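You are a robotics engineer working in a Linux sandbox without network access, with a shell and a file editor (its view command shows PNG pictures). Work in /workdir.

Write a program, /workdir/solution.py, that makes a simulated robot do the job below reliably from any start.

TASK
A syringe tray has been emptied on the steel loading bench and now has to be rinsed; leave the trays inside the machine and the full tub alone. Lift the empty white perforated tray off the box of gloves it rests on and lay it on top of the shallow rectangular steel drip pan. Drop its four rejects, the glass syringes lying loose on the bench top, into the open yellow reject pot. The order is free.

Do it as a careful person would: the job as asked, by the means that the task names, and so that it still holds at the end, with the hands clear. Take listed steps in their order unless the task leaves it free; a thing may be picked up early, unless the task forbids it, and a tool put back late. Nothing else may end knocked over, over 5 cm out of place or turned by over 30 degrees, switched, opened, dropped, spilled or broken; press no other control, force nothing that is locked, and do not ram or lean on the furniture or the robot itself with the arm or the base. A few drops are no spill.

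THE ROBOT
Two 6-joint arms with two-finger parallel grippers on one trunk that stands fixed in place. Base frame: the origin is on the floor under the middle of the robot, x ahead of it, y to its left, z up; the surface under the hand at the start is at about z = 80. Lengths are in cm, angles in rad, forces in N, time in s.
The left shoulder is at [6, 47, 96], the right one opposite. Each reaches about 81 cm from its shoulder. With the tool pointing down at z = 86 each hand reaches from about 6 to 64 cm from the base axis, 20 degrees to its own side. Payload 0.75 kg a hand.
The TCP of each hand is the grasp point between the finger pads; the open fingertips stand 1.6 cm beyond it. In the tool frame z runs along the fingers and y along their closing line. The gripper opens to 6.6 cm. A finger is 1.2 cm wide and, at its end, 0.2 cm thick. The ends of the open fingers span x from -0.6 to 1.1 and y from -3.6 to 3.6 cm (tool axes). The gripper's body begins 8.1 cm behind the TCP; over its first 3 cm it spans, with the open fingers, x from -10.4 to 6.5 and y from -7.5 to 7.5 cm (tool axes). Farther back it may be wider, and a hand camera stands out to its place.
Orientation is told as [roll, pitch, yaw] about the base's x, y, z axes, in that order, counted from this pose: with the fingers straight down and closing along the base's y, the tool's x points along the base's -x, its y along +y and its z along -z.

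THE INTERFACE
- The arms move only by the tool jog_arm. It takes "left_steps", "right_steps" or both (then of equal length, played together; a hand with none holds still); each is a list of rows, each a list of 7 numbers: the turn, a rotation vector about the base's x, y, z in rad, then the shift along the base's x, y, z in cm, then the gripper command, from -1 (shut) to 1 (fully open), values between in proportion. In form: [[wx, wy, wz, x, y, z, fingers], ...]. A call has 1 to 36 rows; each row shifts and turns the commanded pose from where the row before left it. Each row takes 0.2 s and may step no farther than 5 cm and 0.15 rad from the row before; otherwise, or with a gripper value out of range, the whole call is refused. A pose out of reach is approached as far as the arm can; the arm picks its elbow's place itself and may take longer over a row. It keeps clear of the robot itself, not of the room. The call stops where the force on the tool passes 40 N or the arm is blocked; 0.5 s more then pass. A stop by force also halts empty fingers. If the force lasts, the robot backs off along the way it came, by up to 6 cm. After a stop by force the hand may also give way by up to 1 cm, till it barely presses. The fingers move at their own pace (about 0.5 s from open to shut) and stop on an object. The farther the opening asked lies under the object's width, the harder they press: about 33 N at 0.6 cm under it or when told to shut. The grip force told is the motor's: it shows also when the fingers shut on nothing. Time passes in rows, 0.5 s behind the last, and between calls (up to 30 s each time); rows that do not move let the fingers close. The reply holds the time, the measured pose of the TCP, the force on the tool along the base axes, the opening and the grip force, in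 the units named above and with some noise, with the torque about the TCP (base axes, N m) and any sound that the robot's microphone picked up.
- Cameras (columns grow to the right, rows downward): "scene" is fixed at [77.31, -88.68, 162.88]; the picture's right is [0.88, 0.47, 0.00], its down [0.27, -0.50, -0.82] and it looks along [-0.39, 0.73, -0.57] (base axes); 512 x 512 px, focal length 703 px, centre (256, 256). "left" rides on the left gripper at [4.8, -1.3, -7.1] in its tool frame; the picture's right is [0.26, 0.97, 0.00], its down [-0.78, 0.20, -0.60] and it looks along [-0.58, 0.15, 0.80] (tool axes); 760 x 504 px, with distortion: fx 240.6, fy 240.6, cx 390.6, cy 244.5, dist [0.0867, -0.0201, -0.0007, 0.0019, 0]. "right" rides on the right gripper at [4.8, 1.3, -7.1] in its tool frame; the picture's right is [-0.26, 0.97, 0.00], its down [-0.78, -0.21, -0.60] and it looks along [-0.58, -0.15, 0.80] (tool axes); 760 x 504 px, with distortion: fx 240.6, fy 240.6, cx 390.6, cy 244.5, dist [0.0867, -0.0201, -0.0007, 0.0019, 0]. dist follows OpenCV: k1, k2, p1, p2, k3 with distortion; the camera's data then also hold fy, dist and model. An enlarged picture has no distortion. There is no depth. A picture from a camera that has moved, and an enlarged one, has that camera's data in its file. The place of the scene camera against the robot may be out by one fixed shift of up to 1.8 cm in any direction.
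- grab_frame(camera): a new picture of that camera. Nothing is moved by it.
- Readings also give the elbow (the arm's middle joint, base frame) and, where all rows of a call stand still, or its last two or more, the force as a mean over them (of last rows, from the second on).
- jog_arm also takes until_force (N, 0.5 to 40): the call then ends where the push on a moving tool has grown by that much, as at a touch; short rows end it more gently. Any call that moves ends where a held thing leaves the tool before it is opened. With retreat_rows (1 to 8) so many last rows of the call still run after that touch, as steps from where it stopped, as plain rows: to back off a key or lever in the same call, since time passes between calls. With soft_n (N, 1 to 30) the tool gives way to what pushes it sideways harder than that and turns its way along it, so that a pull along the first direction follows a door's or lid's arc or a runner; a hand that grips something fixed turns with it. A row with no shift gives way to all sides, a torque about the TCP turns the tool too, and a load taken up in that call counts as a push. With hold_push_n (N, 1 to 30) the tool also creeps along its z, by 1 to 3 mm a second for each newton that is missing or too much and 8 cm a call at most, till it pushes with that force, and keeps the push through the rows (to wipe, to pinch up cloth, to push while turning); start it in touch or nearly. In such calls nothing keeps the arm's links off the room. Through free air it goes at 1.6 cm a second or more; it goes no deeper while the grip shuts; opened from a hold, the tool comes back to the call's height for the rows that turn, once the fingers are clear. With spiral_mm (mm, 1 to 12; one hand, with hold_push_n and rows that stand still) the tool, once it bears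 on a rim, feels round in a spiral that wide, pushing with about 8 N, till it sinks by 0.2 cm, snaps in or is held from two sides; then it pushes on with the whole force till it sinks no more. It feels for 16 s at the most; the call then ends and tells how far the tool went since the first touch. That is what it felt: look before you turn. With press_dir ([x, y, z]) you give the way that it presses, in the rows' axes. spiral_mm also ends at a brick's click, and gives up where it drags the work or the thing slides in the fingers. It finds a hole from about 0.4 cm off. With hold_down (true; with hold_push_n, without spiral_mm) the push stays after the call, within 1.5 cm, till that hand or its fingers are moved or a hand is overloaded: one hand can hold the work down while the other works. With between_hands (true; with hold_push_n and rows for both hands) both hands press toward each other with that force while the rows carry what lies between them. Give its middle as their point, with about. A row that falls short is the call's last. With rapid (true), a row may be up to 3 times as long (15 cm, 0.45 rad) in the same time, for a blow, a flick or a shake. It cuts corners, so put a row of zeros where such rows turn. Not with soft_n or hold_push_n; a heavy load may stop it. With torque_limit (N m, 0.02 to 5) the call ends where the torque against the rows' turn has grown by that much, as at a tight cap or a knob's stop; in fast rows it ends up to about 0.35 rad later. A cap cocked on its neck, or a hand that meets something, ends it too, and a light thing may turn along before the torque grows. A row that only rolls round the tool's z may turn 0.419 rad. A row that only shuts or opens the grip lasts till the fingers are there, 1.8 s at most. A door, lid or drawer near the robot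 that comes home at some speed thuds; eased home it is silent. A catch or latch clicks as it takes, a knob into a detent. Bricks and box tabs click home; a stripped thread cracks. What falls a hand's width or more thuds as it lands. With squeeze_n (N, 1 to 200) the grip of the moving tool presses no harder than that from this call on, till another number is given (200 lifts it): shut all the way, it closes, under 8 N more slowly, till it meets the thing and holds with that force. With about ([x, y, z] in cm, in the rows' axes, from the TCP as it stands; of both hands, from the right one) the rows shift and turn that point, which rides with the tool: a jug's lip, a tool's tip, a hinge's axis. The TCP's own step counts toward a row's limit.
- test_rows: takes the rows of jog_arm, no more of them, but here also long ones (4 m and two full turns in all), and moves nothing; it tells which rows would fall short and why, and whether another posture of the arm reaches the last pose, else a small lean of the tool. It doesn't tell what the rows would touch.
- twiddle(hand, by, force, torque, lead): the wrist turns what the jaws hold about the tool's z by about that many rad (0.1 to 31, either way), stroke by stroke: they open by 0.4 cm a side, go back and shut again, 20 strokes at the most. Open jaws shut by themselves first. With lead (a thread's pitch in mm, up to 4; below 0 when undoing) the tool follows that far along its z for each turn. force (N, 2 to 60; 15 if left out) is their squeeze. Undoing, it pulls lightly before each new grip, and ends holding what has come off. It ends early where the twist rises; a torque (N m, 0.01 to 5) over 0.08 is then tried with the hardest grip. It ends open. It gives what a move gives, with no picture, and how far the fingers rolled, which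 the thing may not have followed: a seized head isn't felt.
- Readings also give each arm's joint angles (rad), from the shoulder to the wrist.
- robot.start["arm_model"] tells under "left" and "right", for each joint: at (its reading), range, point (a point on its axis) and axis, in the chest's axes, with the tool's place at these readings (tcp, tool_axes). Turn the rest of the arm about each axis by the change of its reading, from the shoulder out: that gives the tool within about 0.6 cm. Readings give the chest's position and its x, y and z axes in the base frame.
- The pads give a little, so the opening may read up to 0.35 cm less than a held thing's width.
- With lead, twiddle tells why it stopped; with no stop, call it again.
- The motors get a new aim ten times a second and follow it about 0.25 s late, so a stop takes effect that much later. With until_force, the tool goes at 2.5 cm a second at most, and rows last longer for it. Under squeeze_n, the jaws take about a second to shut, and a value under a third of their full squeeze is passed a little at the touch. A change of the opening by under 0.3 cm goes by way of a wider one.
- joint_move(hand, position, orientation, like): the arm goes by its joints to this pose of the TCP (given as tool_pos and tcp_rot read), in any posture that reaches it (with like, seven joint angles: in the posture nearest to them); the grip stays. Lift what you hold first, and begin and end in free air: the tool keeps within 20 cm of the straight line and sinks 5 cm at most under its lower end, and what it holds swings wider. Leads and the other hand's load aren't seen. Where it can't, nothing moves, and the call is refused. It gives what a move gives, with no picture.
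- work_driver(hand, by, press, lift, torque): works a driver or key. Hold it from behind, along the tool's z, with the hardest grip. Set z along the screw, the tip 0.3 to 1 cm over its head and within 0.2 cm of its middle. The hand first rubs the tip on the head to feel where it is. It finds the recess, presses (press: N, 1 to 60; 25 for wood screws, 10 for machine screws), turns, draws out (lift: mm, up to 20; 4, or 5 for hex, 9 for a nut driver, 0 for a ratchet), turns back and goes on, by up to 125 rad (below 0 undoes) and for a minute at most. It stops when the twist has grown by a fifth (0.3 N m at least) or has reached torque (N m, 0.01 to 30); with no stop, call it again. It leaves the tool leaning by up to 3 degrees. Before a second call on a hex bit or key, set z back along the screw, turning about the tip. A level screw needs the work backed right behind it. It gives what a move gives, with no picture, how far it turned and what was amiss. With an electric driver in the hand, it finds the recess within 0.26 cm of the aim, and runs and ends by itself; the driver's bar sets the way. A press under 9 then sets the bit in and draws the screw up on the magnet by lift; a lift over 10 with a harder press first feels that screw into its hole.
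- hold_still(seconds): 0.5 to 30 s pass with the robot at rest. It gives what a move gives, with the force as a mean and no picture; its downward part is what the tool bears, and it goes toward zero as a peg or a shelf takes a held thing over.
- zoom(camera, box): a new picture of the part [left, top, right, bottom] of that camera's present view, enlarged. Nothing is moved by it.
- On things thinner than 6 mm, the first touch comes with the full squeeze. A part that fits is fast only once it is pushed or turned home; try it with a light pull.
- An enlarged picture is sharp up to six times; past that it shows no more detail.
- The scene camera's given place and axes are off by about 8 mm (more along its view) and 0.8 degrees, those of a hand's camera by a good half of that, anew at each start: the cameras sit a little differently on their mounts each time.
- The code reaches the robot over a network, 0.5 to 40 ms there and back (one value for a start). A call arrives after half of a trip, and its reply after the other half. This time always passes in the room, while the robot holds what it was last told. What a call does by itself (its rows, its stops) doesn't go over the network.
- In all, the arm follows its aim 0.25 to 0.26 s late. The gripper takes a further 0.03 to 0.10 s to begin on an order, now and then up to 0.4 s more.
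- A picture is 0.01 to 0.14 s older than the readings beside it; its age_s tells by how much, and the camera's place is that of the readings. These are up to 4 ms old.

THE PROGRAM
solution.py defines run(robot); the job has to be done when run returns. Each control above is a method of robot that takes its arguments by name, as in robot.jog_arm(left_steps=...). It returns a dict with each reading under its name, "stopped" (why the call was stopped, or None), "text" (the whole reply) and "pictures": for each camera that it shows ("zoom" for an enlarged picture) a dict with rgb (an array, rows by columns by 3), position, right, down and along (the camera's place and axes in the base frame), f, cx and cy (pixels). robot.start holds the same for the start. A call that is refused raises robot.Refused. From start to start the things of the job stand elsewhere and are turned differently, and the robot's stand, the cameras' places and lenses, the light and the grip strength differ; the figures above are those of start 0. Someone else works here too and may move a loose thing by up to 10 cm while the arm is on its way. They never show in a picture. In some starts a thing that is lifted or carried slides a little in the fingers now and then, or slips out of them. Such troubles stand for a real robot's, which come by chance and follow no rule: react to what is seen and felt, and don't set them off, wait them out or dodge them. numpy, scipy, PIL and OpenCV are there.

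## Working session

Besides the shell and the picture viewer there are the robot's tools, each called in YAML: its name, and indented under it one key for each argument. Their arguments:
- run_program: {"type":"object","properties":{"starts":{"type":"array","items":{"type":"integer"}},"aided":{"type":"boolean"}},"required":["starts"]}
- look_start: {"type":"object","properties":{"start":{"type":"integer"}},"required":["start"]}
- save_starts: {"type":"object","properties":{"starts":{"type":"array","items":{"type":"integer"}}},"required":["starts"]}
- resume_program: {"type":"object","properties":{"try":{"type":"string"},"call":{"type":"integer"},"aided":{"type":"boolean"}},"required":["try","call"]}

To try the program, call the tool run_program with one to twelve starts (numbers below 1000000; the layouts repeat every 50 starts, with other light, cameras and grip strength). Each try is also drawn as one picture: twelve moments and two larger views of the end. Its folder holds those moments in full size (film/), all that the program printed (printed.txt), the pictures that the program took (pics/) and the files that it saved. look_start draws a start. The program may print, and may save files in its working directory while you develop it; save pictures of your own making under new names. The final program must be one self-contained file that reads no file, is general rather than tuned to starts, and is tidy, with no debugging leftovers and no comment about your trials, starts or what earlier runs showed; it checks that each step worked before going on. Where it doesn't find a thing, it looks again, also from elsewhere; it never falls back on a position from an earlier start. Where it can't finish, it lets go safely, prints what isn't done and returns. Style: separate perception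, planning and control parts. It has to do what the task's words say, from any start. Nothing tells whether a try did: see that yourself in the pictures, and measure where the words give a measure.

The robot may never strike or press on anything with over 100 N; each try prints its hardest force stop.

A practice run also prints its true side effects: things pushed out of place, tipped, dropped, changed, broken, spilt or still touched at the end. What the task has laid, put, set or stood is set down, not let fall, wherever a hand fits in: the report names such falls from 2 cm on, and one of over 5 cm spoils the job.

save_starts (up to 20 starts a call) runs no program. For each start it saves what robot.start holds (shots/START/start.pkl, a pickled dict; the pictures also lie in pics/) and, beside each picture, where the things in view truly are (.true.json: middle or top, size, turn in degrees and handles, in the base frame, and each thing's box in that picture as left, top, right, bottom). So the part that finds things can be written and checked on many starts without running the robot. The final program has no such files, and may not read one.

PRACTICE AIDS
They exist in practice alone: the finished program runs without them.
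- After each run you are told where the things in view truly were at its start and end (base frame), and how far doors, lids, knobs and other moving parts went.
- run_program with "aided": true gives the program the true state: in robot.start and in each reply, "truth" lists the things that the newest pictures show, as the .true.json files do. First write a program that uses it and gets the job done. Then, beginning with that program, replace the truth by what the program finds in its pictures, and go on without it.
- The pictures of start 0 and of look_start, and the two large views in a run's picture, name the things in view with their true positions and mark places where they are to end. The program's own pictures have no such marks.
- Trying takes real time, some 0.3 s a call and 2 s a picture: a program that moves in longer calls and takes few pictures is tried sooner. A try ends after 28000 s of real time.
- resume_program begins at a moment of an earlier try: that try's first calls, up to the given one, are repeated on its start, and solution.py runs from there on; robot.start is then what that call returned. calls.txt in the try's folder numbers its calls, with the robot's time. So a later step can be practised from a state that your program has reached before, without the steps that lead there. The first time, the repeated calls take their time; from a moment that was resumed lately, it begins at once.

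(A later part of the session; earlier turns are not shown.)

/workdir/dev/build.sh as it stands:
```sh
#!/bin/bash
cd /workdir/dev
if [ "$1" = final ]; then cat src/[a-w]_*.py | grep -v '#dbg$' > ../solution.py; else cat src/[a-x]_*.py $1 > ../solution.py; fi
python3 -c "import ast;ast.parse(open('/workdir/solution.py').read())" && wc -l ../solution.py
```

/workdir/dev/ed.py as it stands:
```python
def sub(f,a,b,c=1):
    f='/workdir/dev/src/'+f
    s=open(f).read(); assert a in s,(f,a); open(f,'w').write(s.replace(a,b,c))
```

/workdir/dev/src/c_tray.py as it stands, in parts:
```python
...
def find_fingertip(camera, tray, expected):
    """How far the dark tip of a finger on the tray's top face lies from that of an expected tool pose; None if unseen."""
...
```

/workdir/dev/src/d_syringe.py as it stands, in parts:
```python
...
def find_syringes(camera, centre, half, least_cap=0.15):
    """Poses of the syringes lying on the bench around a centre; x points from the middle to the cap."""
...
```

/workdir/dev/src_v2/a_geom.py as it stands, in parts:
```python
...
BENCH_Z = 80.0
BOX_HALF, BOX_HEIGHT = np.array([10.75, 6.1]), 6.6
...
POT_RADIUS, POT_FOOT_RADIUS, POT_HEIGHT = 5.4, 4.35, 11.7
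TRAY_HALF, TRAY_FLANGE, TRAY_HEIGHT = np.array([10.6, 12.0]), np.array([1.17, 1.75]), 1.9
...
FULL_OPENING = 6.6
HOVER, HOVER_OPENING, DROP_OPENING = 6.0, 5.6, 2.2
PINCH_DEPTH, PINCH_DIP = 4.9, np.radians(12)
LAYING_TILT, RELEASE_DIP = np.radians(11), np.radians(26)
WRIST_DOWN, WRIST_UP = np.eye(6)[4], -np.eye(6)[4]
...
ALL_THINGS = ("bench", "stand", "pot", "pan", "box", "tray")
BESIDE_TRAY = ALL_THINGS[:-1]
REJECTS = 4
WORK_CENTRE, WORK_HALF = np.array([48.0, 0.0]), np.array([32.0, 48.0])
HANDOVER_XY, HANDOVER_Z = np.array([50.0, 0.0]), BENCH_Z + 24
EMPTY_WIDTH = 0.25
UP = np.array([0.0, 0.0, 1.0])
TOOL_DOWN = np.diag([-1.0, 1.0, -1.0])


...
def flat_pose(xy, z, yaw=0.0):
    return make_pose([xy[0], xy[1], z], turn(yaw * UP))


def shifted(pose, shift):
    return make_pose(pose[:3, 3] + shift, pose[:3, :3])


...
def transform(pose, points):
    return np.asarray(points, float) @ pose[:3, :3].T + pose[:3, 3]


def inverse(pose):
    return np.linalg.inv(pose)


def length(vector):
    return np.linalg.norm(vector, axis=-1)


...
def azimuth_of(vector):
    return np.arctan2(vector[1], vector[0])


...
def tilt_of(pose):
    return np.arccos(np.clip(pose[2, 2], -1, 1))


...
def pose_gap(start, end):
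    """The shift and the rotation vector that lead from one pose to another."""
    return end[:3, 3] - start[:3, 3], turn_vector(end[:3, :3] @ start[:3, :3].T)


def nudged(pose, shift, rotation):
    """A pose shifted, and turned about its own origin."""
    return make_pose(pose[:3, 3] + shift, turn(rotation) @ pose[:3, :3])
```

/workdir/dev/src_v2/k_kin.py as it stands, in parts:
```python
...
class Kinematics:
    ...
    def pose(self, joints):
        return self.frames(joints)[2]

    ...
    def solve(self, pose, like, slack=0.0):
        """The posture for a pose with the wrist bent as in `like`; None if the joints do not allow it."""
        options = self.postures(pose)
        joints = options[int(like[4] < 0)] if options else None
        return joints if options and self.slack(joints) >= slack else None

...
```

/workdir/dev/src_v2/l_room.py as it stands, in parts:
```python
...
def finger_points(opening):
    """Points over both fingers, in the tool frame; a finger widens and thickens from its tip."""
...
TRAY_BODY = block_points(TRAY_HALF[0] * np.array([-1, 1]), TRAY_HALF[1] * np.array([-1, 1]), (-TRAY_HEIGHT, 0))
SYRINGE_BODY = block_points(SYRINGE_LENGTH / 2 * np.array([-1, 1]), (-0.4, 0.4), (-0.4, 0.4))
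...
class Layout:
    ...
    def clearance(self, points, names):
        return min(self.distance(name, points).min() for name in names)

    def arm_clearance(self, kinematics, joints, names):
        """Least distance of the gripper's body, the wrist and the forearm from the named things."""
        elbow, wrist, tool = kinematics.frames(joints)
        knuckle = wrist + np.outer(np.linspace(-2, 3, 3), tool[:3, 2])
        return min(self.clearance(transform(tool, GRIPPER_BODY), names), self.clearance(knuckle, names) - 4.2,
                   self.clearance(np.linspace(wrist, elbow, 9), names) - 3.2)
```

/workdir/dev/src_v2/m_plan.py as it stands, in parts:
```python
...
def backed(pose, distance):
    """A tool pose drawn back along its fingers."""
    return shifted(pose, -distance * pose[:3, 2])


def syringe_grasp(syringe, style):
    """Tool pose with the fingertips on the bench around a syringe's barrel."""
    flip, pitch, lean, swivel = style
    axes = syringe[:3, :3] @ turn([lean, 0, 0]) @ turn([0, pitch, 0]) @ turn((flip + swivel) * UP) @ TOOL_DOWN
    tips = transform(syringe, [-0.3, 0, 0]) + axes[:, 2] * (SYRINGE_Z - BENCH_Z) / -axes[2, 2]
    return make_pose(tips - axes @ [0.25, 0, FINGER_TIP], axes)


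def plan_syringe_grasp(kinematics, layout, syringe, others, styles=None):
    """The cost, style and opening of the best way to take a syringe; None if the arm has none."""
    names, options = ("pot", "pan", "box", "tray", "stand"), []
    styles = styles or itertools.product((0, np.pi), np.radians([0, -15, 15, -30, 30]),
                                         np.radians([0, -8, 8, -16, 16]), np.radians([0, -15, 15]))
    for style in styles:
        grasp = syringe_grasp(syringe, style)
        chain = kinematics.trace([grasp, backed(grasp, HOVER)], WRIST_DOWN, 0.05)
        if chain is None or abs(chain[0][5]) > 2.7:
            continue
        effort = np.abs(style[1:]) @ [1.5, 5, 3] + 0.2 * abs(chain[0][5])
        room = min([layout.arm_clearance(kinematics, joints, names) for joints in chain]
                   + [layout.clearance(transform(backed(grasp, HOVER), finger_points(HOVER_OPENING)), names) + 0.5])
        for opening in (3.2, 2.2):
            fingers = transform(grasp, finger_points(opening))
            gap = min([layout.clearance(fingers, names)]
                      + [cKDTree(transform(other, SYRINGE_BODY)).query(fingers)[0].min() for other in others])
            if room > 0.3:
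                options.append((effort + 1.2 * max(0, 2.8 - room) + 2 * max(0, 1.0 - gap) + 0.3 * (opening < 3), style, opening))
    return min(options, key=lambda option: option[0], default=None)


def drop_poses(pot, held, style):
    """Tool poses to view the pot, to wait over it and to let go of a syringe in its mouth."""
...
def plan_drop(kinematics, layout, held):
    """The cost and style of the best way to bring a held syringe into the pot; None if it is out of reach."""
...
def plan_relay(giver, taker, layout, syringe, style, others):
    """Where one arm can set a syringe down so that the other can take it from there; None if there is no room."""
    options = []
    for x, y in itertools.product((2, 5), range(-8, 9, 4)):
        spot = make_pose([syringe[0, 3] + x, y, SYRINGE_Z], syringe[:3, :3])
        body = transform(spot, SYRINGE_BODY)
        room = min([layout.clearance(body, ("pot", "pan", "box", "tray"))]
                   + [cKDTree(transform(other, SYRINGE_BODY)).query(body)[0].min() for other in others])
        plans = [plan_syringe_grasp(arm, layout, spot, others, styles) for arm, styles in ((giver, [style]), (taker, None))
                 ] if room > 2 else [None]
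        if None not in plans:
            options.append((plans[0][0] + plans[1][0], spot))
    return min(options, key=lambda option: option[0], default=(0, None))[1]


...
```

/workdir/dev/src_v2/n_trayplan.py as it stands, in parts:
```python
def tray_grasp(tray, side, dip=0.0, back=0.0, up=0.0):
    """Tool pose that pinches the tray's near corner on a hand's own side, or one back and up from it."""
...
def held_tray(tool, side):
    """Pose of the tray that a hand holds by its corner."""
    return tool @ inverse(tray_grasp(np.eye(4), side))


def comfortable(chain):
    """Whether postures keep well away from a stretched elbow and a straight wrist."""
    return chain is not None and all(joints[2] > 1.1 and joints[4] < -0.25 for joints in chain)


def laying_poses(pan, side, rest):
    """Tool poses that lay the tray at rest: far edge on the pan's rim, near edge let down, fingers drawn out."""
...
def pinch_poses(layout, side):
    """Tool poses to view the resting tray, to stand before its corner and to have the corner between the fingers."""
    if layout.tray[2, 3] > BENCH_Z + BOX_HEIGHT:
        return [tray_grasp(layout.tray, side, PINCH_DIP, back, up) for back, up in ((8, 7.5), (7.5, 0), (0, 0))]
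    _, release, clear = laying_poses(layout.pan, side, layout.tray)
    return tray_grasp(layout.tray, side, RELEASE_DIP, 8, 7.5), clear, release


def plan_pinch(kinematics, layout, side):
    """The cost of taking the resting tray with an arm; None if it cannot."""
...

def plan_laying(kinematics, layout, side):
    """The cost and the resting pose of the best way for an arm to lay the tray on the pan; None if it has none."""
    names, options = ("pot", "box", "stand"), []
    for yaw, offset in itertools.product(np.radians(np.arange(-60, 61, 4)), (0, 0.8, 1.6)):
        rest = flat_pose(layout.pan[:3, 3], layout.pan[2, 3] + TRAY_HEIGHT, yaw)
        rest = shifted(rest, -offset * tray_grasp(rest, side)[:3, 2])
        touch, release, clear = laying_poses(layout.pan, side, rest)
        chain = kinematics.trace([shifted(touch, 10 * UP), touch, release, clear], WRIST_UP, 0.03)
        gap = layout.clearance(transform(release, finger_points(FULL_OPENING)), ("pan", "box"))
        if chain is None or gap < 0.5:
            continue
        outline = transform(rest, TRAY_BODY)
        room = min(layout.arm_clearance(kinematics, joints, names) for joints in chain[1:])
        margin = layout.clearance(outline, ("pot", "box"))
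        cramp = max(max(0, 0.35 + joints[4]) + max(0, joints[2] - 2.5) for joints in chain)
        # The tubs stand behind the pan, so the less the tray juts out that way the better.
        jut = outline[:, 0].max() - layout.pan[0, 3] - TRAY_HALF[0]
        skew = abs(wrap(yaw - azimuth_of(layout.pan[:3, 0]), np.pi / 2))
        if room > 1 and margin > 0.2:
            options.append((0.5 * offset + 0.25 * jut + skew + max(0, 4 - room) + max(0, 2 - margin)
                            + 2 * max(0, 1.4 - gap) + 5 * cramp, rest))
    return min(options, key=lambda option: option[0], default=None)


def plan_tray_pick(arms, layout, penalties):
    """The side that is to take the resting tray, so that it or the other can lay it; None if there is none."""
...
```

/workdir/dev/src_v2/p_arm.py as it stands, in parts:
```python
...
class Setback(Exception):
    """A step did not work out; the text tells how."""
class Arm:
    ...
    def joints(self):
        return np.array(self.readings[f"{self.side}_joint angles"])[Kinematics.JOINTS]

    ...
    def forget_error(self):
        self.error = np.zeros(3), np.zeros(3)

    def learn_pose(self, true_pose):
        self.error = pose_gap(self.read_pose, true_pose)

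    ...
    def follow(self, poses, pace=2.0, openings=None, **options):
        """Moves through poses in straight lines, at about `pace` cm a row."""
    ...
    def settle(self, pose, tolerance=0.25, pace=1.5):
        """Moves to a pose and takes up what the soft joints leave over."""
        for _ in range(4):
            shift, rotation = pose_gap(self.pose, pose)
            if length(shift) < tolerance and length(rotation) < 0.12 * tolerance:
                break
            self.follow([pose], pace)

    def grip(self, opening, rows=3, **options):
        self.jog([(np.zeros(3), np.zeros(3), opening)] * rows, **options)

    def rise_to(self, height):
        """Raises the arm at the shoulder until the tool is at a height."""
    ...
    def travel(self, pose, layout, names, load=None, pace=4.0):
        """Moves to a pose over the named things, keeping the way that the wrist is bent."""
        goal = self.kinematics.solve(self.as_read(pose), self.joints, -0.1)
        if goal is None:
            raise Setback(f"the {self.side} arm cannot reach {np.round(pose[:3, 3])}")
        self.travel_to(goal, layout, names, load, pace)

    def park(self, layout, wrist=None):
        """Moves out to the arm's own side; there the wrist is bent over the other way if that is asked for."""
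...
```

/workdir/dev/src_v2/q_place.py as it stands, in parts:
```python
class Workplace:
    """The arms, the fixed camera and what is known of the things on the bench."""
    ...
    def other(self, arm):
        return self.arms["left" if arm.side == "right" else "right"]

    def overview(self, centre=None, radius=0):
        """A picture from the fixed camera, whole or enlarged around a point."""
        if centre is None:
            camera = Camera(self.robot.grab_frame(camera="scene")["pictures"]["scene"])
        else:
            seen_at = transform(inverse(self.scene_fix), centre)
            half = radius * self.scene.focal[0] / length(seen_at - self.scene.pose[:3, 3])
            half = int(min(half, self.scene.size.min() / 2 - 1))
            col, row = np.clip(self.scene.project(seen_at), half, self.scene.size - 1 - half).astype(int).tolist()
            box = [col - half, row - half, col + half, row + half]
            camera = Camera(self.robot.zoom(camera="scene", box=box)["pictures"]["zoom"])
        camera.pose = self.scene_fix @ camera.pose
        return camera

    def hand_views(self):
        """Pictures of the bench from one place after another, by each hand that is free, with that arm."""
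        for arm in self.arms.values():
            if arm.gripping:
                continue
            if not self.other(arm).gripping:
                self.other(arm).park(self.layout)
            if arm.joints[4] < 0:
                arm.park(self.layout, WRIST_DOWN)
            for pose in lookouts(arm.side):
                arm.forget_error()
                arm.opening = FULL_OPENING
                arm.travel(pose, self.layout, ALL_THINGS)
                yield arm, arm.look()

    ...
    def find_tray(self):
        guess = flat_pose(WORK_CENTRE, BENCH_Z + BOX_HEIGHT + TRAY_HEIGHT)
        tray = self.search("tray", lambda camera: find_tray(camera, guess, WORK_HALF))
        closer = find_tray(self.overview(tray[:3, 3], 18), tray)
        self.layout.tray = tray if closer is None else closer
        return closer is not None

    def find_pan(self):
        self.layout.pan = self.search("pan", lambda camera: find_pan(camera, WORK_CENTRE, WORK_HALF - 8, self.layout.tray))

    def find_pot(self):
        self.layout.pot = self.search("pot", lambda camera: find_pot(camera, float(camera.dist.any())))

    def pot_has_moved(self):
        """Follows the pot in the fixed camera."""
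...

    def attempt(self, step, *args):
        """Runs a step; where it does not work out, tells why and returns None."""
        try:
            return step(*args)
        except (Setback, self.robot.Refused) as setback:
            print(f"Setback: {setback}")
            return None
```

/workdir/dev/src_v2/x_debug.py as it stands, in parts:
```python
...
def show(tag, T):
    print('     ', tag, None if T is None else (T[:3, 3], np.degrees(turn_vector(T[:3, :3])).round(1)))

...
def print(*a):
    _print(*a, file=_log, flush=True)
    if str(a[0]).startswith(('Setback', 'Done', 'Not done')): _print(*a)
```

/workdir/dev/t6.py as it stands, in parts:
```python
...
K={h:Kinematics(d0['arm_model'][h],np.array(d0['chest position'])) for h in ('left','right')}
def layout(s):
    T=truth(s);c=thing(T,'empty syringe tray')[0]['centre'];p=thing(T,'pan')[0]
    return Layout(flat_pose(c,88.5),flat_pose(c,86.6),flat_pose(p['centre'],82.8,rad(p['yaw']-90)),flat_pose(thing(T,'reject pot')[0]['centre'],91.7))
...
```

```bash
cd /workdir/dev; cat > src/r_syringes.py <<'E'
class SyringeJob:
    """Brings the loose syringes from the bench into the reject pot."""

    def __init__(self, place):
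        self.place, self.layout = place, place.layout
        self.done = 0
        self.bench_clear = False
        self.failures = []
        self.holder = self.held = self.pickup = None

    @property
    def finished(self):
        return self.bench_clear and self.done >= REJECTS

    def run(self):
        """Works until no loose syringe is to be seen, or too many steps have failed."""
        self.bench_clear, self.failures = False, []
        for _ in range(5 * REJECTS):
            if not self.place.attempt(self.next_step):
                self.place.attempt(self.back_off)
            if self.bench_clear:
                break
        if self.holder is not None:
            self.place.attempt(self.put_down)

    def next_step(self):
        """Brings one syringe into the pot, or nearer to it."""
        if self.layout.pot is None:
            self.place.find_pot()
        if self.holder is None:
            syringes = self.survey()
            if not syringes:
                self.bench_clear = True
                return
            relay = self.take_one(syringes)
            if relay is not None:
                self.put_down(relay)
                return
        self.drop()

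    def back_off(self):
        for arm in self.place.arms.values():
            arm.rise_to(BENCH_Z + POT_HEIGHT + 6)

    def failed_styles(self, syringe):
        return [style for spot, style in self.failures if length(syringe[:3, 3] - spot) < 2.5]

    def survey(self):
        """The loose syringes in the first view that shows any; one view will do when all are accounted for."""
        for arm, camera in itertools.islice(self.place.hand_views(), 1 if self.done >= REJECTS else None):
            self.place.pot_has_moved()
            pot = find_pot(camera, 1.0)
            show("pot in survey", pot)  #dbg
            if pot is not None and length(pot[:2, 3] - self.layout.pot[:2, 3]) < FRAME_DOUBT:
                offset = (self.layout.pot - pot)[:3, 3] * [1, 1, 0]
                camera.pose = shifted(camera.pose, offset)
                arm.learn_pose(shifted(arm.pose, offset))
            syringes = [syringe for syringe in find_syringes(camera, arm.pose[:2, 3] + [4, 0], (16, 22))
                        if self.layout.lies_open(syringe[:3, 3], camera.pose[:3, 3]) and len(self.failed_styles(syringe)) < 4]
            if syringes:
                return syringes
        return []

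    def choose(self, syringes):
        """The arm, syringe, style and opening to go on with, and a shift to the other arm if the pot is out of reach."""
        def reaches_pot(arm, syringe, style):
            return plan_drop(arm.kinematics, self.layout, inverse(syringe_grasp(syringe, style)) @ syringe) is not None

        options = []
        for arm in self.place.arms.values():
            for syringe in syringes:
                others, failed = [other for other in syringes if other is not syringe], self.failed_styles(syringe)
                grasp = plan_syringe_grasp(arm.kinematics, self.layout, syringe, others, failed=failed)
                if grasp is not None:
                    options.append((grasp[0], arm, syringe, *grasp[1:], others))
            options.sort(key=lambda option: option[0])
            for cost, taker, syringe, style, opening, _ in options:
                if cost < 3 and reaches_pot(taker, syringe, style):
                    return taker, syringe, style, opening, None
        for _, arm, syringe, style, opening, others in options:
            if reaches_pot(arm, syringe, style):
                return arm, syringe, style, opening, None
            relay = plan_relay(arm.kinematics, self.place.other(arm).kinematics, self.layout, syringe, style, others)
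            if relay is not None:
                return arm, syringe, style, opening, relay
        self.failures += [(syringe[:3, 3], GRASP_STYLES[0]) for syringe in syringes] * 2
        raise Setback("no arm can get at the syringes in view")

    def sight(self, arm, syringe, tolerance):
        """The syringe as the hand's camera sees it now, pointing the same way as before."""
        near = find_syringes(arm.look(), syringe[:3, 3], 8, least_cap=0.04)
        found = min(near, key=lambda pose: length(pose[:3, 3] - syringe[:3, 3]), default=None)
        if found is None or length(found[:3, 3] - syringe[:3, 3]) > tolerance or abs(found[:3, 0] @ syringe[:3, 0]) < 0.93:
            raise Setback("the syringe is not where it was seen")
        return found @ flat_pose([0, 0], 0, np.pi * (found[:3, 0] @ syringe[:3, 0] < 0))

    def take_one(self, syringes):
        """Picks up a syringe; returns the shift by which it is to be moved for the other arm, if any."""
        arm, syringe, style, opening, relay = self.choose(syringes)
        print("   take", arm.side, syringe[:2, 3], np.degrees(style), opening, relay)  #dbg
        self.failures.append((syringe[:3, 3], style))
        self.place.other(arm).park(self.layout)
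        if arm.joints[4] < 0:
            arm.park(self.layout, WRIST_DOWN)
        arm.opening = HOVER_OPENING
        arm.travel(backed(syringe_grasp(syringe, style), HOVER), self.layout, ALL_THINGS)
        if self.place.pot_has_moved():
            raise Setback("the pot has been moved")
        for height, tolerance in ((2.0, 4.0), (0.8, 1.5)):
            syringe = self.sight(arm, syringe, tolerance)
            arm.opening = opening
            arm.settle(backed(syringe_grasp(syringe, style), height), 0.3)
        arm.grip(opening, 9, hold_push_n=3)
        arm.look()  #dbg
        arm.grip(1.6, 4, hold_push_n=3)
        arm.grip(0, 6, squeeze_n=15)
        if not EMPTY_WIDTH < arm.width < BARREL_WIDTH + 0.35:
            arm.grip(DROP_OPENING)
            raise Setback("the fingers have not closed on the syringe's barrel")
        self.holder, self.pickup = arm, (arm.pose, arm.error)
        self.held = inverse(syringe_grasp(syringe, style)) @ syringe
        arm.follow([backed(arm.pose, HOVER)], 1.5)
        arm.look()  #dbg
        self.check_hold()
        self.failures.pop()
        return relay

    def check_hold(self):
        if self.holder.width < EMPTY_WIDTH:
            arm, self.holder = self.holder, None
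            arm.grip(DROP_OPENING)
            raise Setback("there is no syringe between the fingers")

    def put_down(self, shift=np.zeros(3)):
        """Lays the held syringe on the bench, where it was picked up or at a shift from there."""
        arm = self.holder
        rest, arm.error = shifted(self.pickup[0], shift), self.pickup[1]
        arm.travel(backed(rest, HOVER), self.layout, ALL_THINGS, transform(self.held, SYRINGE_BODY), 2.5)
        self.check_hold()
        arm.settle(backed(rest, 1.0), 0.3)
        arm.grip(0, 9, hold_push_n=2)
        arm.grip(DROP_OPENING, 4)
        self.holder = None
        arm.follow([backed(arm.pose, HOVER)], 1.5)

    def aim_at_pot(self, arm):
        """Corrects the arm's pose by the pot as its camera sees it; False if it does not see it."""
        pot = find_pot(arm.look(), 1.0)
        show("pot in hand", pot)  #dbg
        if self.place.pot_has_moved():
            raise Setback("the pot has been moved")
        if pot is not None and length(pot[:3, 3] - self.layout.pot[:3, 3]) > FRAME_DOUBT:
            self.layout.pot = flat_pose(pot[:2, 3], BENCH_Z + POT_HEIGHT)
            raise Setback("the pot is not where it was seen")
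        if pot is not None:
            arm.learn_pose(shifted(arm.pose, (self.layout.pot - pot)[:3, 3]))
        return pot is not None

    def drop(self):
        """Carries the held syringe over the pot and lets go of it there."""
        arm = self.holder
        self.check_hold()
        arm.forget_error()
        plan = plan_drop(arm.kinematics, self.layout, self.held)
        if plan is None:
            self.put_down()
            raise Setback(f"the pot is out of the {arm.side} arm's reach")
        print("   drop", plan)  #dbg
        view, above, release = drop_poses(self.layout.pot, self.held, plan[1])
        arm.rise_to(BENCH_Z + POT_HEIGHT + 5)
        arm.travel(view, self.layout, ALL_THINGS, transform(self.held, SYRINGE_BODY), 3)
        self.check_hold()
        if not self.aim_at_pot(arm):
            arm.rise_to(arm.pose[2, 3] + 4)
            if not self.aim_at_pot(arm):
                self.put_down()
                self.place.find_pot()
                raise Setback(f"the {arm.side} hand's camera does not see the pot")
        arm.settle(above, 0.4)
        self.aim_at_pot(arm)
        self.check_hold()
        arm.settle(release, 0.4)
        self.place.overview(release[:3, 3], 15)  #dbg
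        arm.grip(DROP_OPENING, 4)
        self.holder = None
        self.done += 1
        arm.follow([above, view], 2.5)


E
cat > src/s_tray.py <<'E'
class TrayJob:
    """Brings the tray from its box onto the drip pan."""

    def __init__(self, place):
        self.place, self.layout = place, place.layout
        self.holder = None
        self.finished = False
        self.tries = {"left": 0, "right": 0}
        self.elbow_room = FINGER_GAP

    def run(self):
        """Works until the tray is seen on the pan, or too many steps have failed."""
        for _ in range(7):
            if self.place.attempt(self.next_step):
                self.finished = True
                return
        if self.holder is not None:
            self.place.attempt(self.put_back)

    def next_step(self):
        """Carries on from wherever the tray is, until it lies on the pan."""
        if self.holder is None:
            self.place.park_free_arms()
            self.place.find_tray()
            if self.lies_on_pan():
                return
            self.pick()
        self.track()
        plans = {side: plan_laying(arm.kinematics, self.layout, side, self.elbow_room) for side, arm in self.place.arms.items()}
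        costs = {side: plan[0] + (side != self.holder.side) for side, plan in plans.items() if plan}
        if not costs:
            raise Setback("no arm can reach the pan with the tray")
        side = min(costs, key=costs.get)
        if side != self.holder.side:
            self.hand_over()
        self.lay(plans[side][1])
        self.place.find_tray()
        show("final tray", self.layout.tray)  #dbg
        if not self.lies_on_pan():
            raise Setback("the tray does not lie well on the pan")

    def lies_on_pan(self):
        tray, pan = self.layout.tray, self.layout.pan
        return pan is not None and length(tray[:2, 3] - pan[:2, 3]) < 3.5 and rests_at(tray, pan[2, 3])

    def sight(self, guess):
        """The tray as the fixed camera sees it near a guess (None if it does not), and the picture."""
        camera = self.place.overview(guess[:3, 3], 20)
        tray = find_tray(camera, guess)
        show("scene tray", tray)  #dbg
        return tray, camera

    def track(self):
        """Checks the hold on the tray and corrects the holding arm's pose by where the tray is seen."""
        arm = self.holder
        if arm.width < EMPTY_WIDTH:
            self.holder = None
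            arm.grip(FULL_OPENING)
            raise Setback("the tray is not between the fingers")
        seen, camera = self.sight(held_tray(arm.pose, arm.side))
        if seen is not None:
            arm.learn_pose(tray_grasp(seen, arm.side))
            print('      err', arm.error[0], np.degrees(arm.error[1]), 'tip', find_fingertip(camera, seen, arm.pose))  #dbg
        self.layout.tray = held_tray(arm.pose, arm.side)

    def approach(self, arm, view, before, around):
        """Brings open fingers around the tray's corner, after a look at it with the hand's camera."""
        tray = self.layout.tray
        arm.park(self.layout, WRIST_UP)
        arm.opening = FULL_OPENING
        for higher in (0, 2.5):
            arm.travel(shifted(view, higher * UP), self.layout, ALL_THINGS)
            now, _ = self.sight(tray)
            if self.place.pot_has_moved() or (now is not None and length(now[:3, 3] - tray[:3, 3]) > 1.5):
                raise Setback("things have been moved")
            seen = find_tray(arm.look(), tray)
            show("hand tray", seen)  #dbg
            if seen is not None and length(seen[:3, 3] - tray[:3, 3]) < FRAME_DOUBT + 2:
                arm.learn_pose(tray @ inverse(seen) @ arm.pose)
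                print('      err', arm.error[0], np.degrees(arm.error[1]))  #dbg
                break
        else:
            raise Setback(f"the {arm.side} hand's camera does not see the tray")
        arm.settle(before, 0.4)
        try:
            arm.follow([nudged(before, 0.6 * pose_gap(before, around)[0], np.zeros(3))], 1.2)
            arm.settle(around, 0.3, 1)
        except Setback:
            arm.follow([before], 1.5)
            raise
        arm.look()  #dbg

    def squeeze(self, arm):
        """Pinches the tray's corner, and takes hold anew if the upper fingertip is seen too far in or out."""
        for tries_left in (2, 1, 0):
            start = arm.pose
            arm.grip(0, 4, squeeze_n=200)
            if arm.width < 0.6 * TRAY_HEIGHT:
                arm.grip(FULL_OPENING)
                arm.follow([backed(arm.pose, 8)], 1.5)
                raise Setback("the fingers missed the tray")
            tray, camera = self.sight(self.layout.tray)
            if tray is None or not tries_left:
                return
            aim = tray_grasp(tray, arm.side, back=PINCH_MARGIN)
            offset = find_fingertip(camera, tray, aim)
            print('      tip', offset, None if offset is None else offset @ aim[:3, 2])  #dbg
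            if offset is None or (abs(offset @ aim[:3, 2]) < PINCH_MARGIN + 0.15 and length(offset) < 1.2):
                return
            arm.grip(FULL_OPENING)
            arm.settle(shifted(start, -offset), 0.2, 1)

    def pitch(self, arm, start, end, openings):
        """Turns the hand about the tray's corner while the grip goes from one opening to another."""
        shift, rotation = pose_gap(start, end)
        for shares in np.arange(1, 10).reshape(3, 3) / 9:
            arm.follow([nudged(start, share * shift, share * rotation) for share in shares], 0.6,
                       np.interp(shares, (0, 1), openings))

    def pick(self):
        """Takes the resting tray by a corner and lifts it."""
        tray = self.layout.tray
        on_box = tray[2, 3] > BENCH_Z + BOX_HEIGHT
        if on_box:
            self.layout.box = flat_pose(tray[:2, 3], BENCH_Z + BOX_HEIGHT, azimuth_of(tray[:3, 0]))
        if self.layout.pan is None or length(tray[:2, 3] - self.layout.pan[:2, 3]) > 16:
            self.place.find_pan()
        self.place.pot_has_moved()
        side = plan_tray_pick({side: arm.kinematics for side, arm in self.place.arms.items()}, self.layout, self.tries)
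        print("   tray plan", side)  #dbg
        if side is None:
            raise Setback("the arms cannot get at both the tray and the pan")
        self.tries[side] += 1
        arm = self.place.arms[side]
        view, before, around = pinch_poses(self.layout, side)
        self.approach(arm, view, before, around)
        if not on_box:
            self.pitch(arm, around, laying_poses(self.layout.pan, side, tray)[0], (FULL_OPENING, TRAY_HEIGHT))
        self.squeeze(arm)
        self.holder = arm
        level = flat_pose(tray[:2, 3], tray[2, 3], azimuth_of(tray[:3, 0]))
        arm.follow([shifted(arm.pose, 4 * UP), *[tray_grasp(shifted(level, up * UP), side) for up in (9, 12)]], 1.2)
        self.track()
        arm.settle(tray_grasp(shifted(level, (HANDOVER_Z - level[2, 3]) * UP), side), 1)

    def carry(self, tray):
        """Brings the held tray to a pose."""
        arm = self.holder
        load = transform(held_tray(np.eye(4), arm.side), TRAY_BODY)
        arm.travel(tray_grasp(tray, arm.side), self.layout, BESIDE_TRAY, load, 2.5)
        self.track()

    def hand_over(self):
        """Passes the tray to the other hand, which takes the other near corner."""
        giver, taker = self.holder, self.place.other(self.holder)
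        giver.follow([tray_grasp(flat_pose(HANDOVER_XY, HANDOVER_Z), giver.side)], 2)
        self.track()
        self.approach(taker, *[tray_grasp(self.layout.tray, taker.side, 0, back, up) for back, up in PINCH_STEPS])
        self.squeeze(taker)
        self.holder = taker
        giver.grip(FULL_OPENING, 4)
        giver.follow([backed(giver.pose, 8)], 1.5)
        giver.park(self.layout)
        self.track()

    def pan_has_moved(self):
        """Looks for the pan under the held tray; unless it shows in its place, looks again with the tray aside."""
        before, over_pan = self.layout.pan, self.layout.tray
        for look, tolerance in ((self.place.overview, 1.0), (self.holder.look, 1.5)):
            pan = find_pan(look(), before[:3, 3], (12, 12), over_pan)
            show("pan under tray", pan)  #dbg
            if pan is not None and length(pan[:3, 3] - before[:3, 3]) < tolerance:
                return False
        self.carry(flat_pose([50, 25 if self.holder.side == "left" else -30], HANDOVER_Z + 6))
        self.place.find_pan()
        if length(self.layout.pan[:3, 3] - before[:3, 3]) > 0.8:
            return True
        self.carry(over_pan)
        return False

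    def lay(self, rest):
        """Lowers the tray onto the pan, lets its near edge down and draws the fingers out along the bench."""
        arm = self.holder
        touch, release, clear = laying_poses(self.layout.pan, arm.side, rest)
        show("rest", rest)  #dbg
        self.carry(held_tray(shifted(touch, 11 * UP), arm.side))
        if self.pan_has_moved() or self.place.pot_has_moved():
            raise Setback("things have been moved")
        for height in (4, 1.5, 0.2):
            arm.follow([shifted(touch, height * UP)], 1)
            self.track()
        self.pitch(arm, touch, release, (TRAY_HEIGHT, FULL_OPENING))
        on_bench = dict(hold_push_n=2, press_dir=(-UP).tolist())
        arm.grip(FULL_OPENING, 5, **on_bench)
        arm.look()  #dbg
        seen, _ = self.sight(rest)
        if seen is not None and not rests_at(seen, self.layout.pan[2, 3]):
            self.elbow_room += 0.8
            self.pitch(arm, arm.pose, touch, (FULL_OPENING, TRAY_HEIGHT))
            arm.grip(0, 4, squeeze_n=200)
            arm.follow([shifted(touch, 11 * UP)], 1.2)
            raise Setback("the tray does not come to rest on the pan")
        self.holder, self.layout.tray = None, rest
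        arm.follow([shifted(arm.pose, clear[:3, 3] - release[:3, 3])], 0.6, **on_bench)
        arm.follow([shifted(arm.pose, 7 * UP)], 2)
        arm.park(self.layout)

    def put_back(self):
        """Sets the held tray down on its box again."""
        home = shifted(self.layout.box, TRAY_HEIGHT * UP)
        if self.holder.kinematics.solve(tray_grasp(home, self.holder.side), WRIST_UP) is None:
            self.hand_over()
        arm = self.holder
        self.carry(shifted(home, 10 * UP))
        for height in (3, 0.3):
            arm.follow([tray_grasp(shifted(home, height * UP), arm.side)], 1)
            self.track()
        self.holder, self.layout.tray = None, home
        arm.grip(FULL_OPENING, 4)
        arm.follow([backed(arm.pose, 8)], 1.5)


def run(robot):
    place = Workplace(robot)
    for step in (place.survey_tray, place.find_pan, place.find_pot):
        place.attempt(step)
    syringes, tray = SyringeJob(place), TrayJob(place)
    syringes.run()
    tray.run()
    if not syringes.finished and tray.holder is None:
        syringes.run()
    place.attempt(place.park_free_arms)
    if not syringes.finished:
        print(f"Not done: only {syringes.done} of the {REJECTS} syringes are known to be in the pot.")
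    if not tray.finished:
        print("Not done: the tray does not lie on the drip pan.")
    if syringes.finished and tray.finished:
        print("Done.")
E
cat > p2.py <<'E'
from ed import sub
sub('a_geom.py','PINCH_DEPTH, PINCH_DIP = 4.9, np.radians(12)\n','PINCH_DEPTH, PINCH_MARGIN, PINCH_DIP = 4.9, 0.45, np.radians(12)\nPINCH_STEPS = (8, 7.5), (7.5, 0), (PINCH_MARGIN, 0)\nFINGER_GAP = 2.2\nFRAME_DOUBT = 6.0\nBARREL_WIDTH = 0.67\n')
sub('a_geom.py','EMPTY_WIDTH = 0.25\n','''EMPTY_WIDTH = 0.25
GRASP_STYLES = list(itertools.product((0, np.pi), np.radians([0, -15, 15, -30, 30]),
                                      np.radians([0, -8, 8, -16, 16]), np.radians([0, -15, 15])))
''')
sub('m_plan.py','others, styles=None):','others, styles=GRASP_STYLES, failed=()):')
sub('m_plan.py','''    styles = styles or itertools.product((0, np.pi), np.radians([0, -15, 15, -30, 30]),
                                         np.radians([0, -8, 8, -16, 16]), np.radians([0, -15, 15]))
''','')
sub('m_plan.py','''0.2 * abs(chain[0][5])
''','''0.2 * abs(chain[0][5])
        effort += sum(0.5 + (old[0] == style[0]) + (old == style) for old in failed)
''')
sub('m_plan.py','((giver, [style]), (taker, None))','((giver, [style]), (taker, GRASP_STYLES))')
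sub('m_plan.py','"""Where one arm can set a syringe down so that the other can take it from there; None if there is no room."""','"""The shift by which one arm can move a syringe so that the other can take it; None if there is no room."""')
sub('m_plan.py','options.append((plans[0][0] + plans[1][0], spot))','options.append((plans[0][0] + plans[1][0], spot[:3, 3] - syringe[:3, 3]))')
sub('l_room.py','''    def arm_clearance(''','''    def lies_open(self, point, eye):
        """Whether a point is on the stretch of bench that is worked on, with no tall thing between it and an eye."""
        return (np.all(np.abs(point[:2] - WORK_CENTRE) < WORK_HALF - [0, 8])
                and self.clearance(np.linspace(point, eye, 40), ("pot", "box", "tray")) > 0)

    def arm_clearance(''')
sub('n_trayplan.py','for back, up in ((8, 7.5), (7.5, 0), (0, 0))]','for back, up in PINCH_STEPS]')
sub('n_trayplan.py','def plan_laying(kinematics, layout, side):','def plan_laying(kinematics, layout, side, finger_gap=FINGER_GAP):')
sub('n_trayplan.py','2 * max(0, 1.4 - gap)','2 * max(0, finger_gap - gap)')
sub('n_trayplan.py','def comfortable(','''def rests_at(tray, height):
    """Whether the tray lies level on something of that height."""
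    return tilt_of(tray) < 0.035 and abs(tray[2, 3] - TRAY_HEIGHT - height) < 0.4


def comfortable(''')
sub('q_place.py','''            for arm in self.arms.values():
                if not arm.gripping:
                    arm.park(self.layout)
            yield self.overview()
''','''            self.park_free_arms()
            yield self.overview()
''')
sub('q_place.py','''    def overview(''','''    def park_free_arms(self):
        for arm in self.arms.values():
            if not arm.gripping:
                arm.park(self.layout)

    def overview(''')
sub('q_place.py','''        """Runs a step; where it does not work out, tells why and returns None."""
        try:
            return step(*args)
        except (Setback, self.robot.Refused) as setback:
            print(f"Setback: {setback}")
            return None
''','''        """Runs a step and tells whether it worked out, and if not, why."""
        try:
            step(*args)
        except (Setback, self.robot.Refused) as setback:
            print(f"Setback: {setback}")
            return False
        return True
''')
E
python3 p2.py; cat > t11.py <<'E'
from t6 import *
import io,contextlib
for s in range(40):
    Ly=layout(s)
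    with contextlib.redirect_stdout(io.StringIO()) as o:
        P={h:plan_pinch(K[h],Ly,h) for h in K}
    L={h:plan_laying(K[h],Ly,h) for h in K}
    h=min((h for h in K if L[h]),key=lambda h:L[h][0]);r=L[h][1]
    gap=Ly.clearance(transform(laying_poses(Ly.pan,h,r)[1],finger_points(6.6)),('pan',))
    print(s,{h[0]:P[h] and round(float(P[h]),1) for h in K},{h[0]:L[h] and round(float(L[h][0]),1) for h in K},h,'yaw',round(np.degrees(azimuth_of(r[:3,0]))),'pan',round(np.degrees(azimuth_of(Ly.pan[:3,0]))),'off',round(length(r[:2,3]-Ly.pan[:2,3]),1),'gap',round(gap,1))
E
python3 t11.py
```

```text
0 {'l': 0, 'r': None} {'l': None, 'r': 1.9} right yaw 20 pan 160 off 0.8 gap 2.4
1 {'l': 0, 'r': 2.6} {'l': None, 'r': 1.7} right yaw 40 pan -75 off 0.0 gap 2.4
2 {'l': 0, 'r': None} {'l': None, 'r': 1.8} right yaw 4 pan -30 off 0.8 gap 2.2
3 {'l': 0, 'r': None} {'l': 1.3, 'r': 1.0} right yaw 0 pan -42 off 0.8 gap 2.4
4 {'l': 0, 'r': 3.0} {'l': 1.7, 'r': 1.2} right yaw -12 pan -172 off 0.8 gap 2.3
5 {'l': 0, 'r': None} {'l': None, 'r': 1.5} right yaw 28 pan 96 off 0.0 gap 2.2
6 {'l': 0, 'r': 0.0} {'l': 1.8, 'r': 1.5} right yaw -4 pan 10 off 1.6 gap 2.2
7 {'l': 0, 'r': 1.7} {'l': None, 'r': 2.1} right yaw 20 pan -39 off 1.6 gap 2.5
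8 {'l': 0, 'r': 0.2} {'l': 2.5, 'r': 1.4} right yaw 12 pan -122 off 0.0 gap 3.1
9 {'l': 0, 'r': 0} {'l': 3.7, 'r': 1.2} right yaw 8 pan -118 off 0.0 gap 3.0
10 {'l': 0, 'r': None} {'l': None, 'r': 1.3} right yaw 20 pan 88 off 0.0 gap 2.2
11 {'l': 0, 'r': None} {'l': 3.6, 'r': 1.7} right yaw 16 pan -17 off 0.8 gap 2.2
12 {'l': 0, 'r': None} {'l': 1.8, 'r': 0.8} right yaw 0 pan 45 off 0.0 gap 3.1
13 {'l': 0, 'r': None} {'l': None, 'r': 0.5} right yaw 0 pan 61 off 0.0 gap 2.7
14 {'l': 0, 'r': 2.7} {'l': None, 'r': 1.6} right yaw 0 pan 141 off 0.8 gap 2.4
15 {'l': 0, 'r': None} {'l': None, 'r': 1.5} right yaw 0 pan -21 off 1.6 gap 2.1
16 {'l': 0, 'r': 1.9} {'l': None, 'r': 0.6} right yaw 0 pan -122 off 0.0 gap 2.8
17 {'l': 0, 'r': None} {'l': None, 'r': 1.6} right yaw 12 pan -12 off 1.6 gap 2.4
18 {'l': 0, 'r': None} {'l': None, 'r': 1.1} right yaw 4 pan -18 off 1.6 gap 2.2
19 {'l': 0, 'r': 0.2} {'l': 4.5, 'r': 1.7} right yaw 12 pan 171 off 1.6 gap 2.1
20 {'l': 0, 'r': None} {'l': None, 'r': 2.1} right yaw 20 pan 179 off 1.6 gap 2.1
21 {'l': 0, 'r': None} {'l': None, 'r': 1.3} right yaw 0 pan 12 off 1.6 gap 1.9
22 {'l': 0, 'r': None} {'l': None, 'r': 1.5} right yaw 20 pan 57 off 0.0 gap 2.8
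23 {'l': 0, 'r': None} {'l': None, 'r': 1.5} right yaw 24 pan 87 off 0.0 gap 2.6
24 {'l': 0, 'r': None} {'l': 4.0, 'r': 1.5} right yaw -16 pan 5 off 0.8 gap 2.4
25 {'l': 0, 'r': None} {'l': 2.4, 'r': 1.0} right yaw 0 pan -43 off 0.8 gap 2.4
26 {'l': 0, 'r': None} {'l': 4.0, 'r': 0.5} right yaw 0 pan -114 off 0.0 gap 2.3
27 {'l': 0, 'r': None} {'l': 4.6, 'r': 0.8} right yaw -4 pan -162 off 0.8 gap 2.5
28 {'l': 0, 'r': None} {'l': None, 'r': 1.0} right yaw 0 pan -28 off 1.6 gap 2.7
29 {'l': 0, 'r': None} {'l': None, 'r': 2.7} right yaw -8 pan 6 off 1.6 gap 2.2
30 {'l': 0, 'r': 3.0} {'l': None, 'r': 1.2} right yaw 4 pan -29 off 0.8 gap 2.2
31 {'l': 0, 'r': 3.0} {'l': 1.9, 'r': 1.1} right yaw 4 pan -94 off 1.6 gap 2.1
32 {'l': 0, 'r': 2.5} {'l': 3.7, 'r': 1.9} right yaw 16 pan -12 off 1.6 gap 2.7
33 {'l': 0, 'r': None} {'l': None, 'r': 2.2} right yaw 28 pan -175 off 1.6 gap 2.3
34 {'l': 0, 'r': None} {'l': None, 'r': 1.5} right yaw 16 pan 61 off 0.0 gap 3.1
35 {'l': 0, 'r': None} {'l': 1.3, 'r': 1.4} left yaw 20 pan -44 off 0.0 gap 2.5
36 {'l': 0, 'r': None} {'l': None, 'r': 1.2} right yaw 12 pan 65 off 0.0 gap 3.0
37 {'l': 0, 'r': None} {'l': None, 'r': 0.7} right yaw 4 pan -101 off 0.8 gap 2.3
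38 {'l': 0, 'r': None} {'l': 5.3, 'r': 1.3} right yaw 12 pan 38 off 0.0 gap 2.1
39 {'l': 0, 'r': None} {'l': None, 'r': 1.5} right yaw 16 pan 45 off 0.0 gap 2.3
```

```bash
cd /workdir/dev; cat > p3.py <<'E'
from ed import sub
sub('s_tray.py','''        self.pitch(arm, touch, release, (TRAY_HEIGHT, FULL_OPENING))
        on_bench = dict(hold_push_n=2, press_dir=(-UP).tolist())
        arm.grip(FULL_OPENING, 5, **on_bench)
        arm.look()  #dbg
        seen, _ = self.sight(rest)
        if seen is not None and not rests_at(seen, self.layout.pan[2, 3]):
            self.elbow_room += 0.8
            self.pitch(arm, arm.pose, touch, (FULL_OPENING, TRAY_HEIGHT))
            arm.grip(0, 4, squeeze_n=200)
            arm.follow([shifted(touch, 11 * UP)], 1.2)
            raise Setback("the tray does not come to rest on the pan")
        self.holder, self.layout.tray = None, rest
        arm.follow([shifted(arm.pose, clear[:3, 3] - release[:3, 3])], 0.6, **on_bench)
        arm.follow([shifted(arm.pose, 7 * UP)], 2)
        arm.park(self.layout)
''','''        on_bench = dict(hold_push_n=2, press_dir=(-UP).tolist())
        try:
            self.pitch(arm, touch, release, (TRAY_HEIGHT, FULL_OPENING))
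            arm.grip(FULL_OPENING, 5, **on_bench)
            arm.look()  #dbg
            seen, _ = self.sight(rest)
            if seen is not None and not rests_at(seen, self.layout.pan[2, 3]):
                raise Setback("the tray does not come to rest on the pan")
        except Setback:
            self.finger_gap += 0.8
            self.pitch(arm, arm.pose, touch, (min(arm.width, FULL_OPENING), TRAY_HEIGHT))
            arm.grip(0, 4, squeeze_n=200)
            arm.follow([shifted(touch, 11 * UP)], 1.2)
            raise
        self.holder, self.layout.tray = None, rest
        clear = shifted(arm.pose, clear[:3, 3] - release[:3, 3])
        if not self.place.attempt(arm.follow, [clear], 0.6, **on_bench):
            arm.follow([shifted(clear, 0.3 * UP)], 1)
        arm.follow([shifted(arm.pose, 7 * UP)], 2)
        arm.park(self.layout)
''')
sub('s_tray.py','self.elbow_room','self.finger_gap',9)
sub('q_place.py','def attempt(self, step, *args):','def attempt(self, step, *args, **options):')
sub('q_place.py','            step(*args)','            step(*args, **options)')
E
python3 p3.py; ./build.sh; python3 -m pyflakes ../solution.py
```

```text
1536 ../solution.py
python3.13: No module named pyflakes
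```

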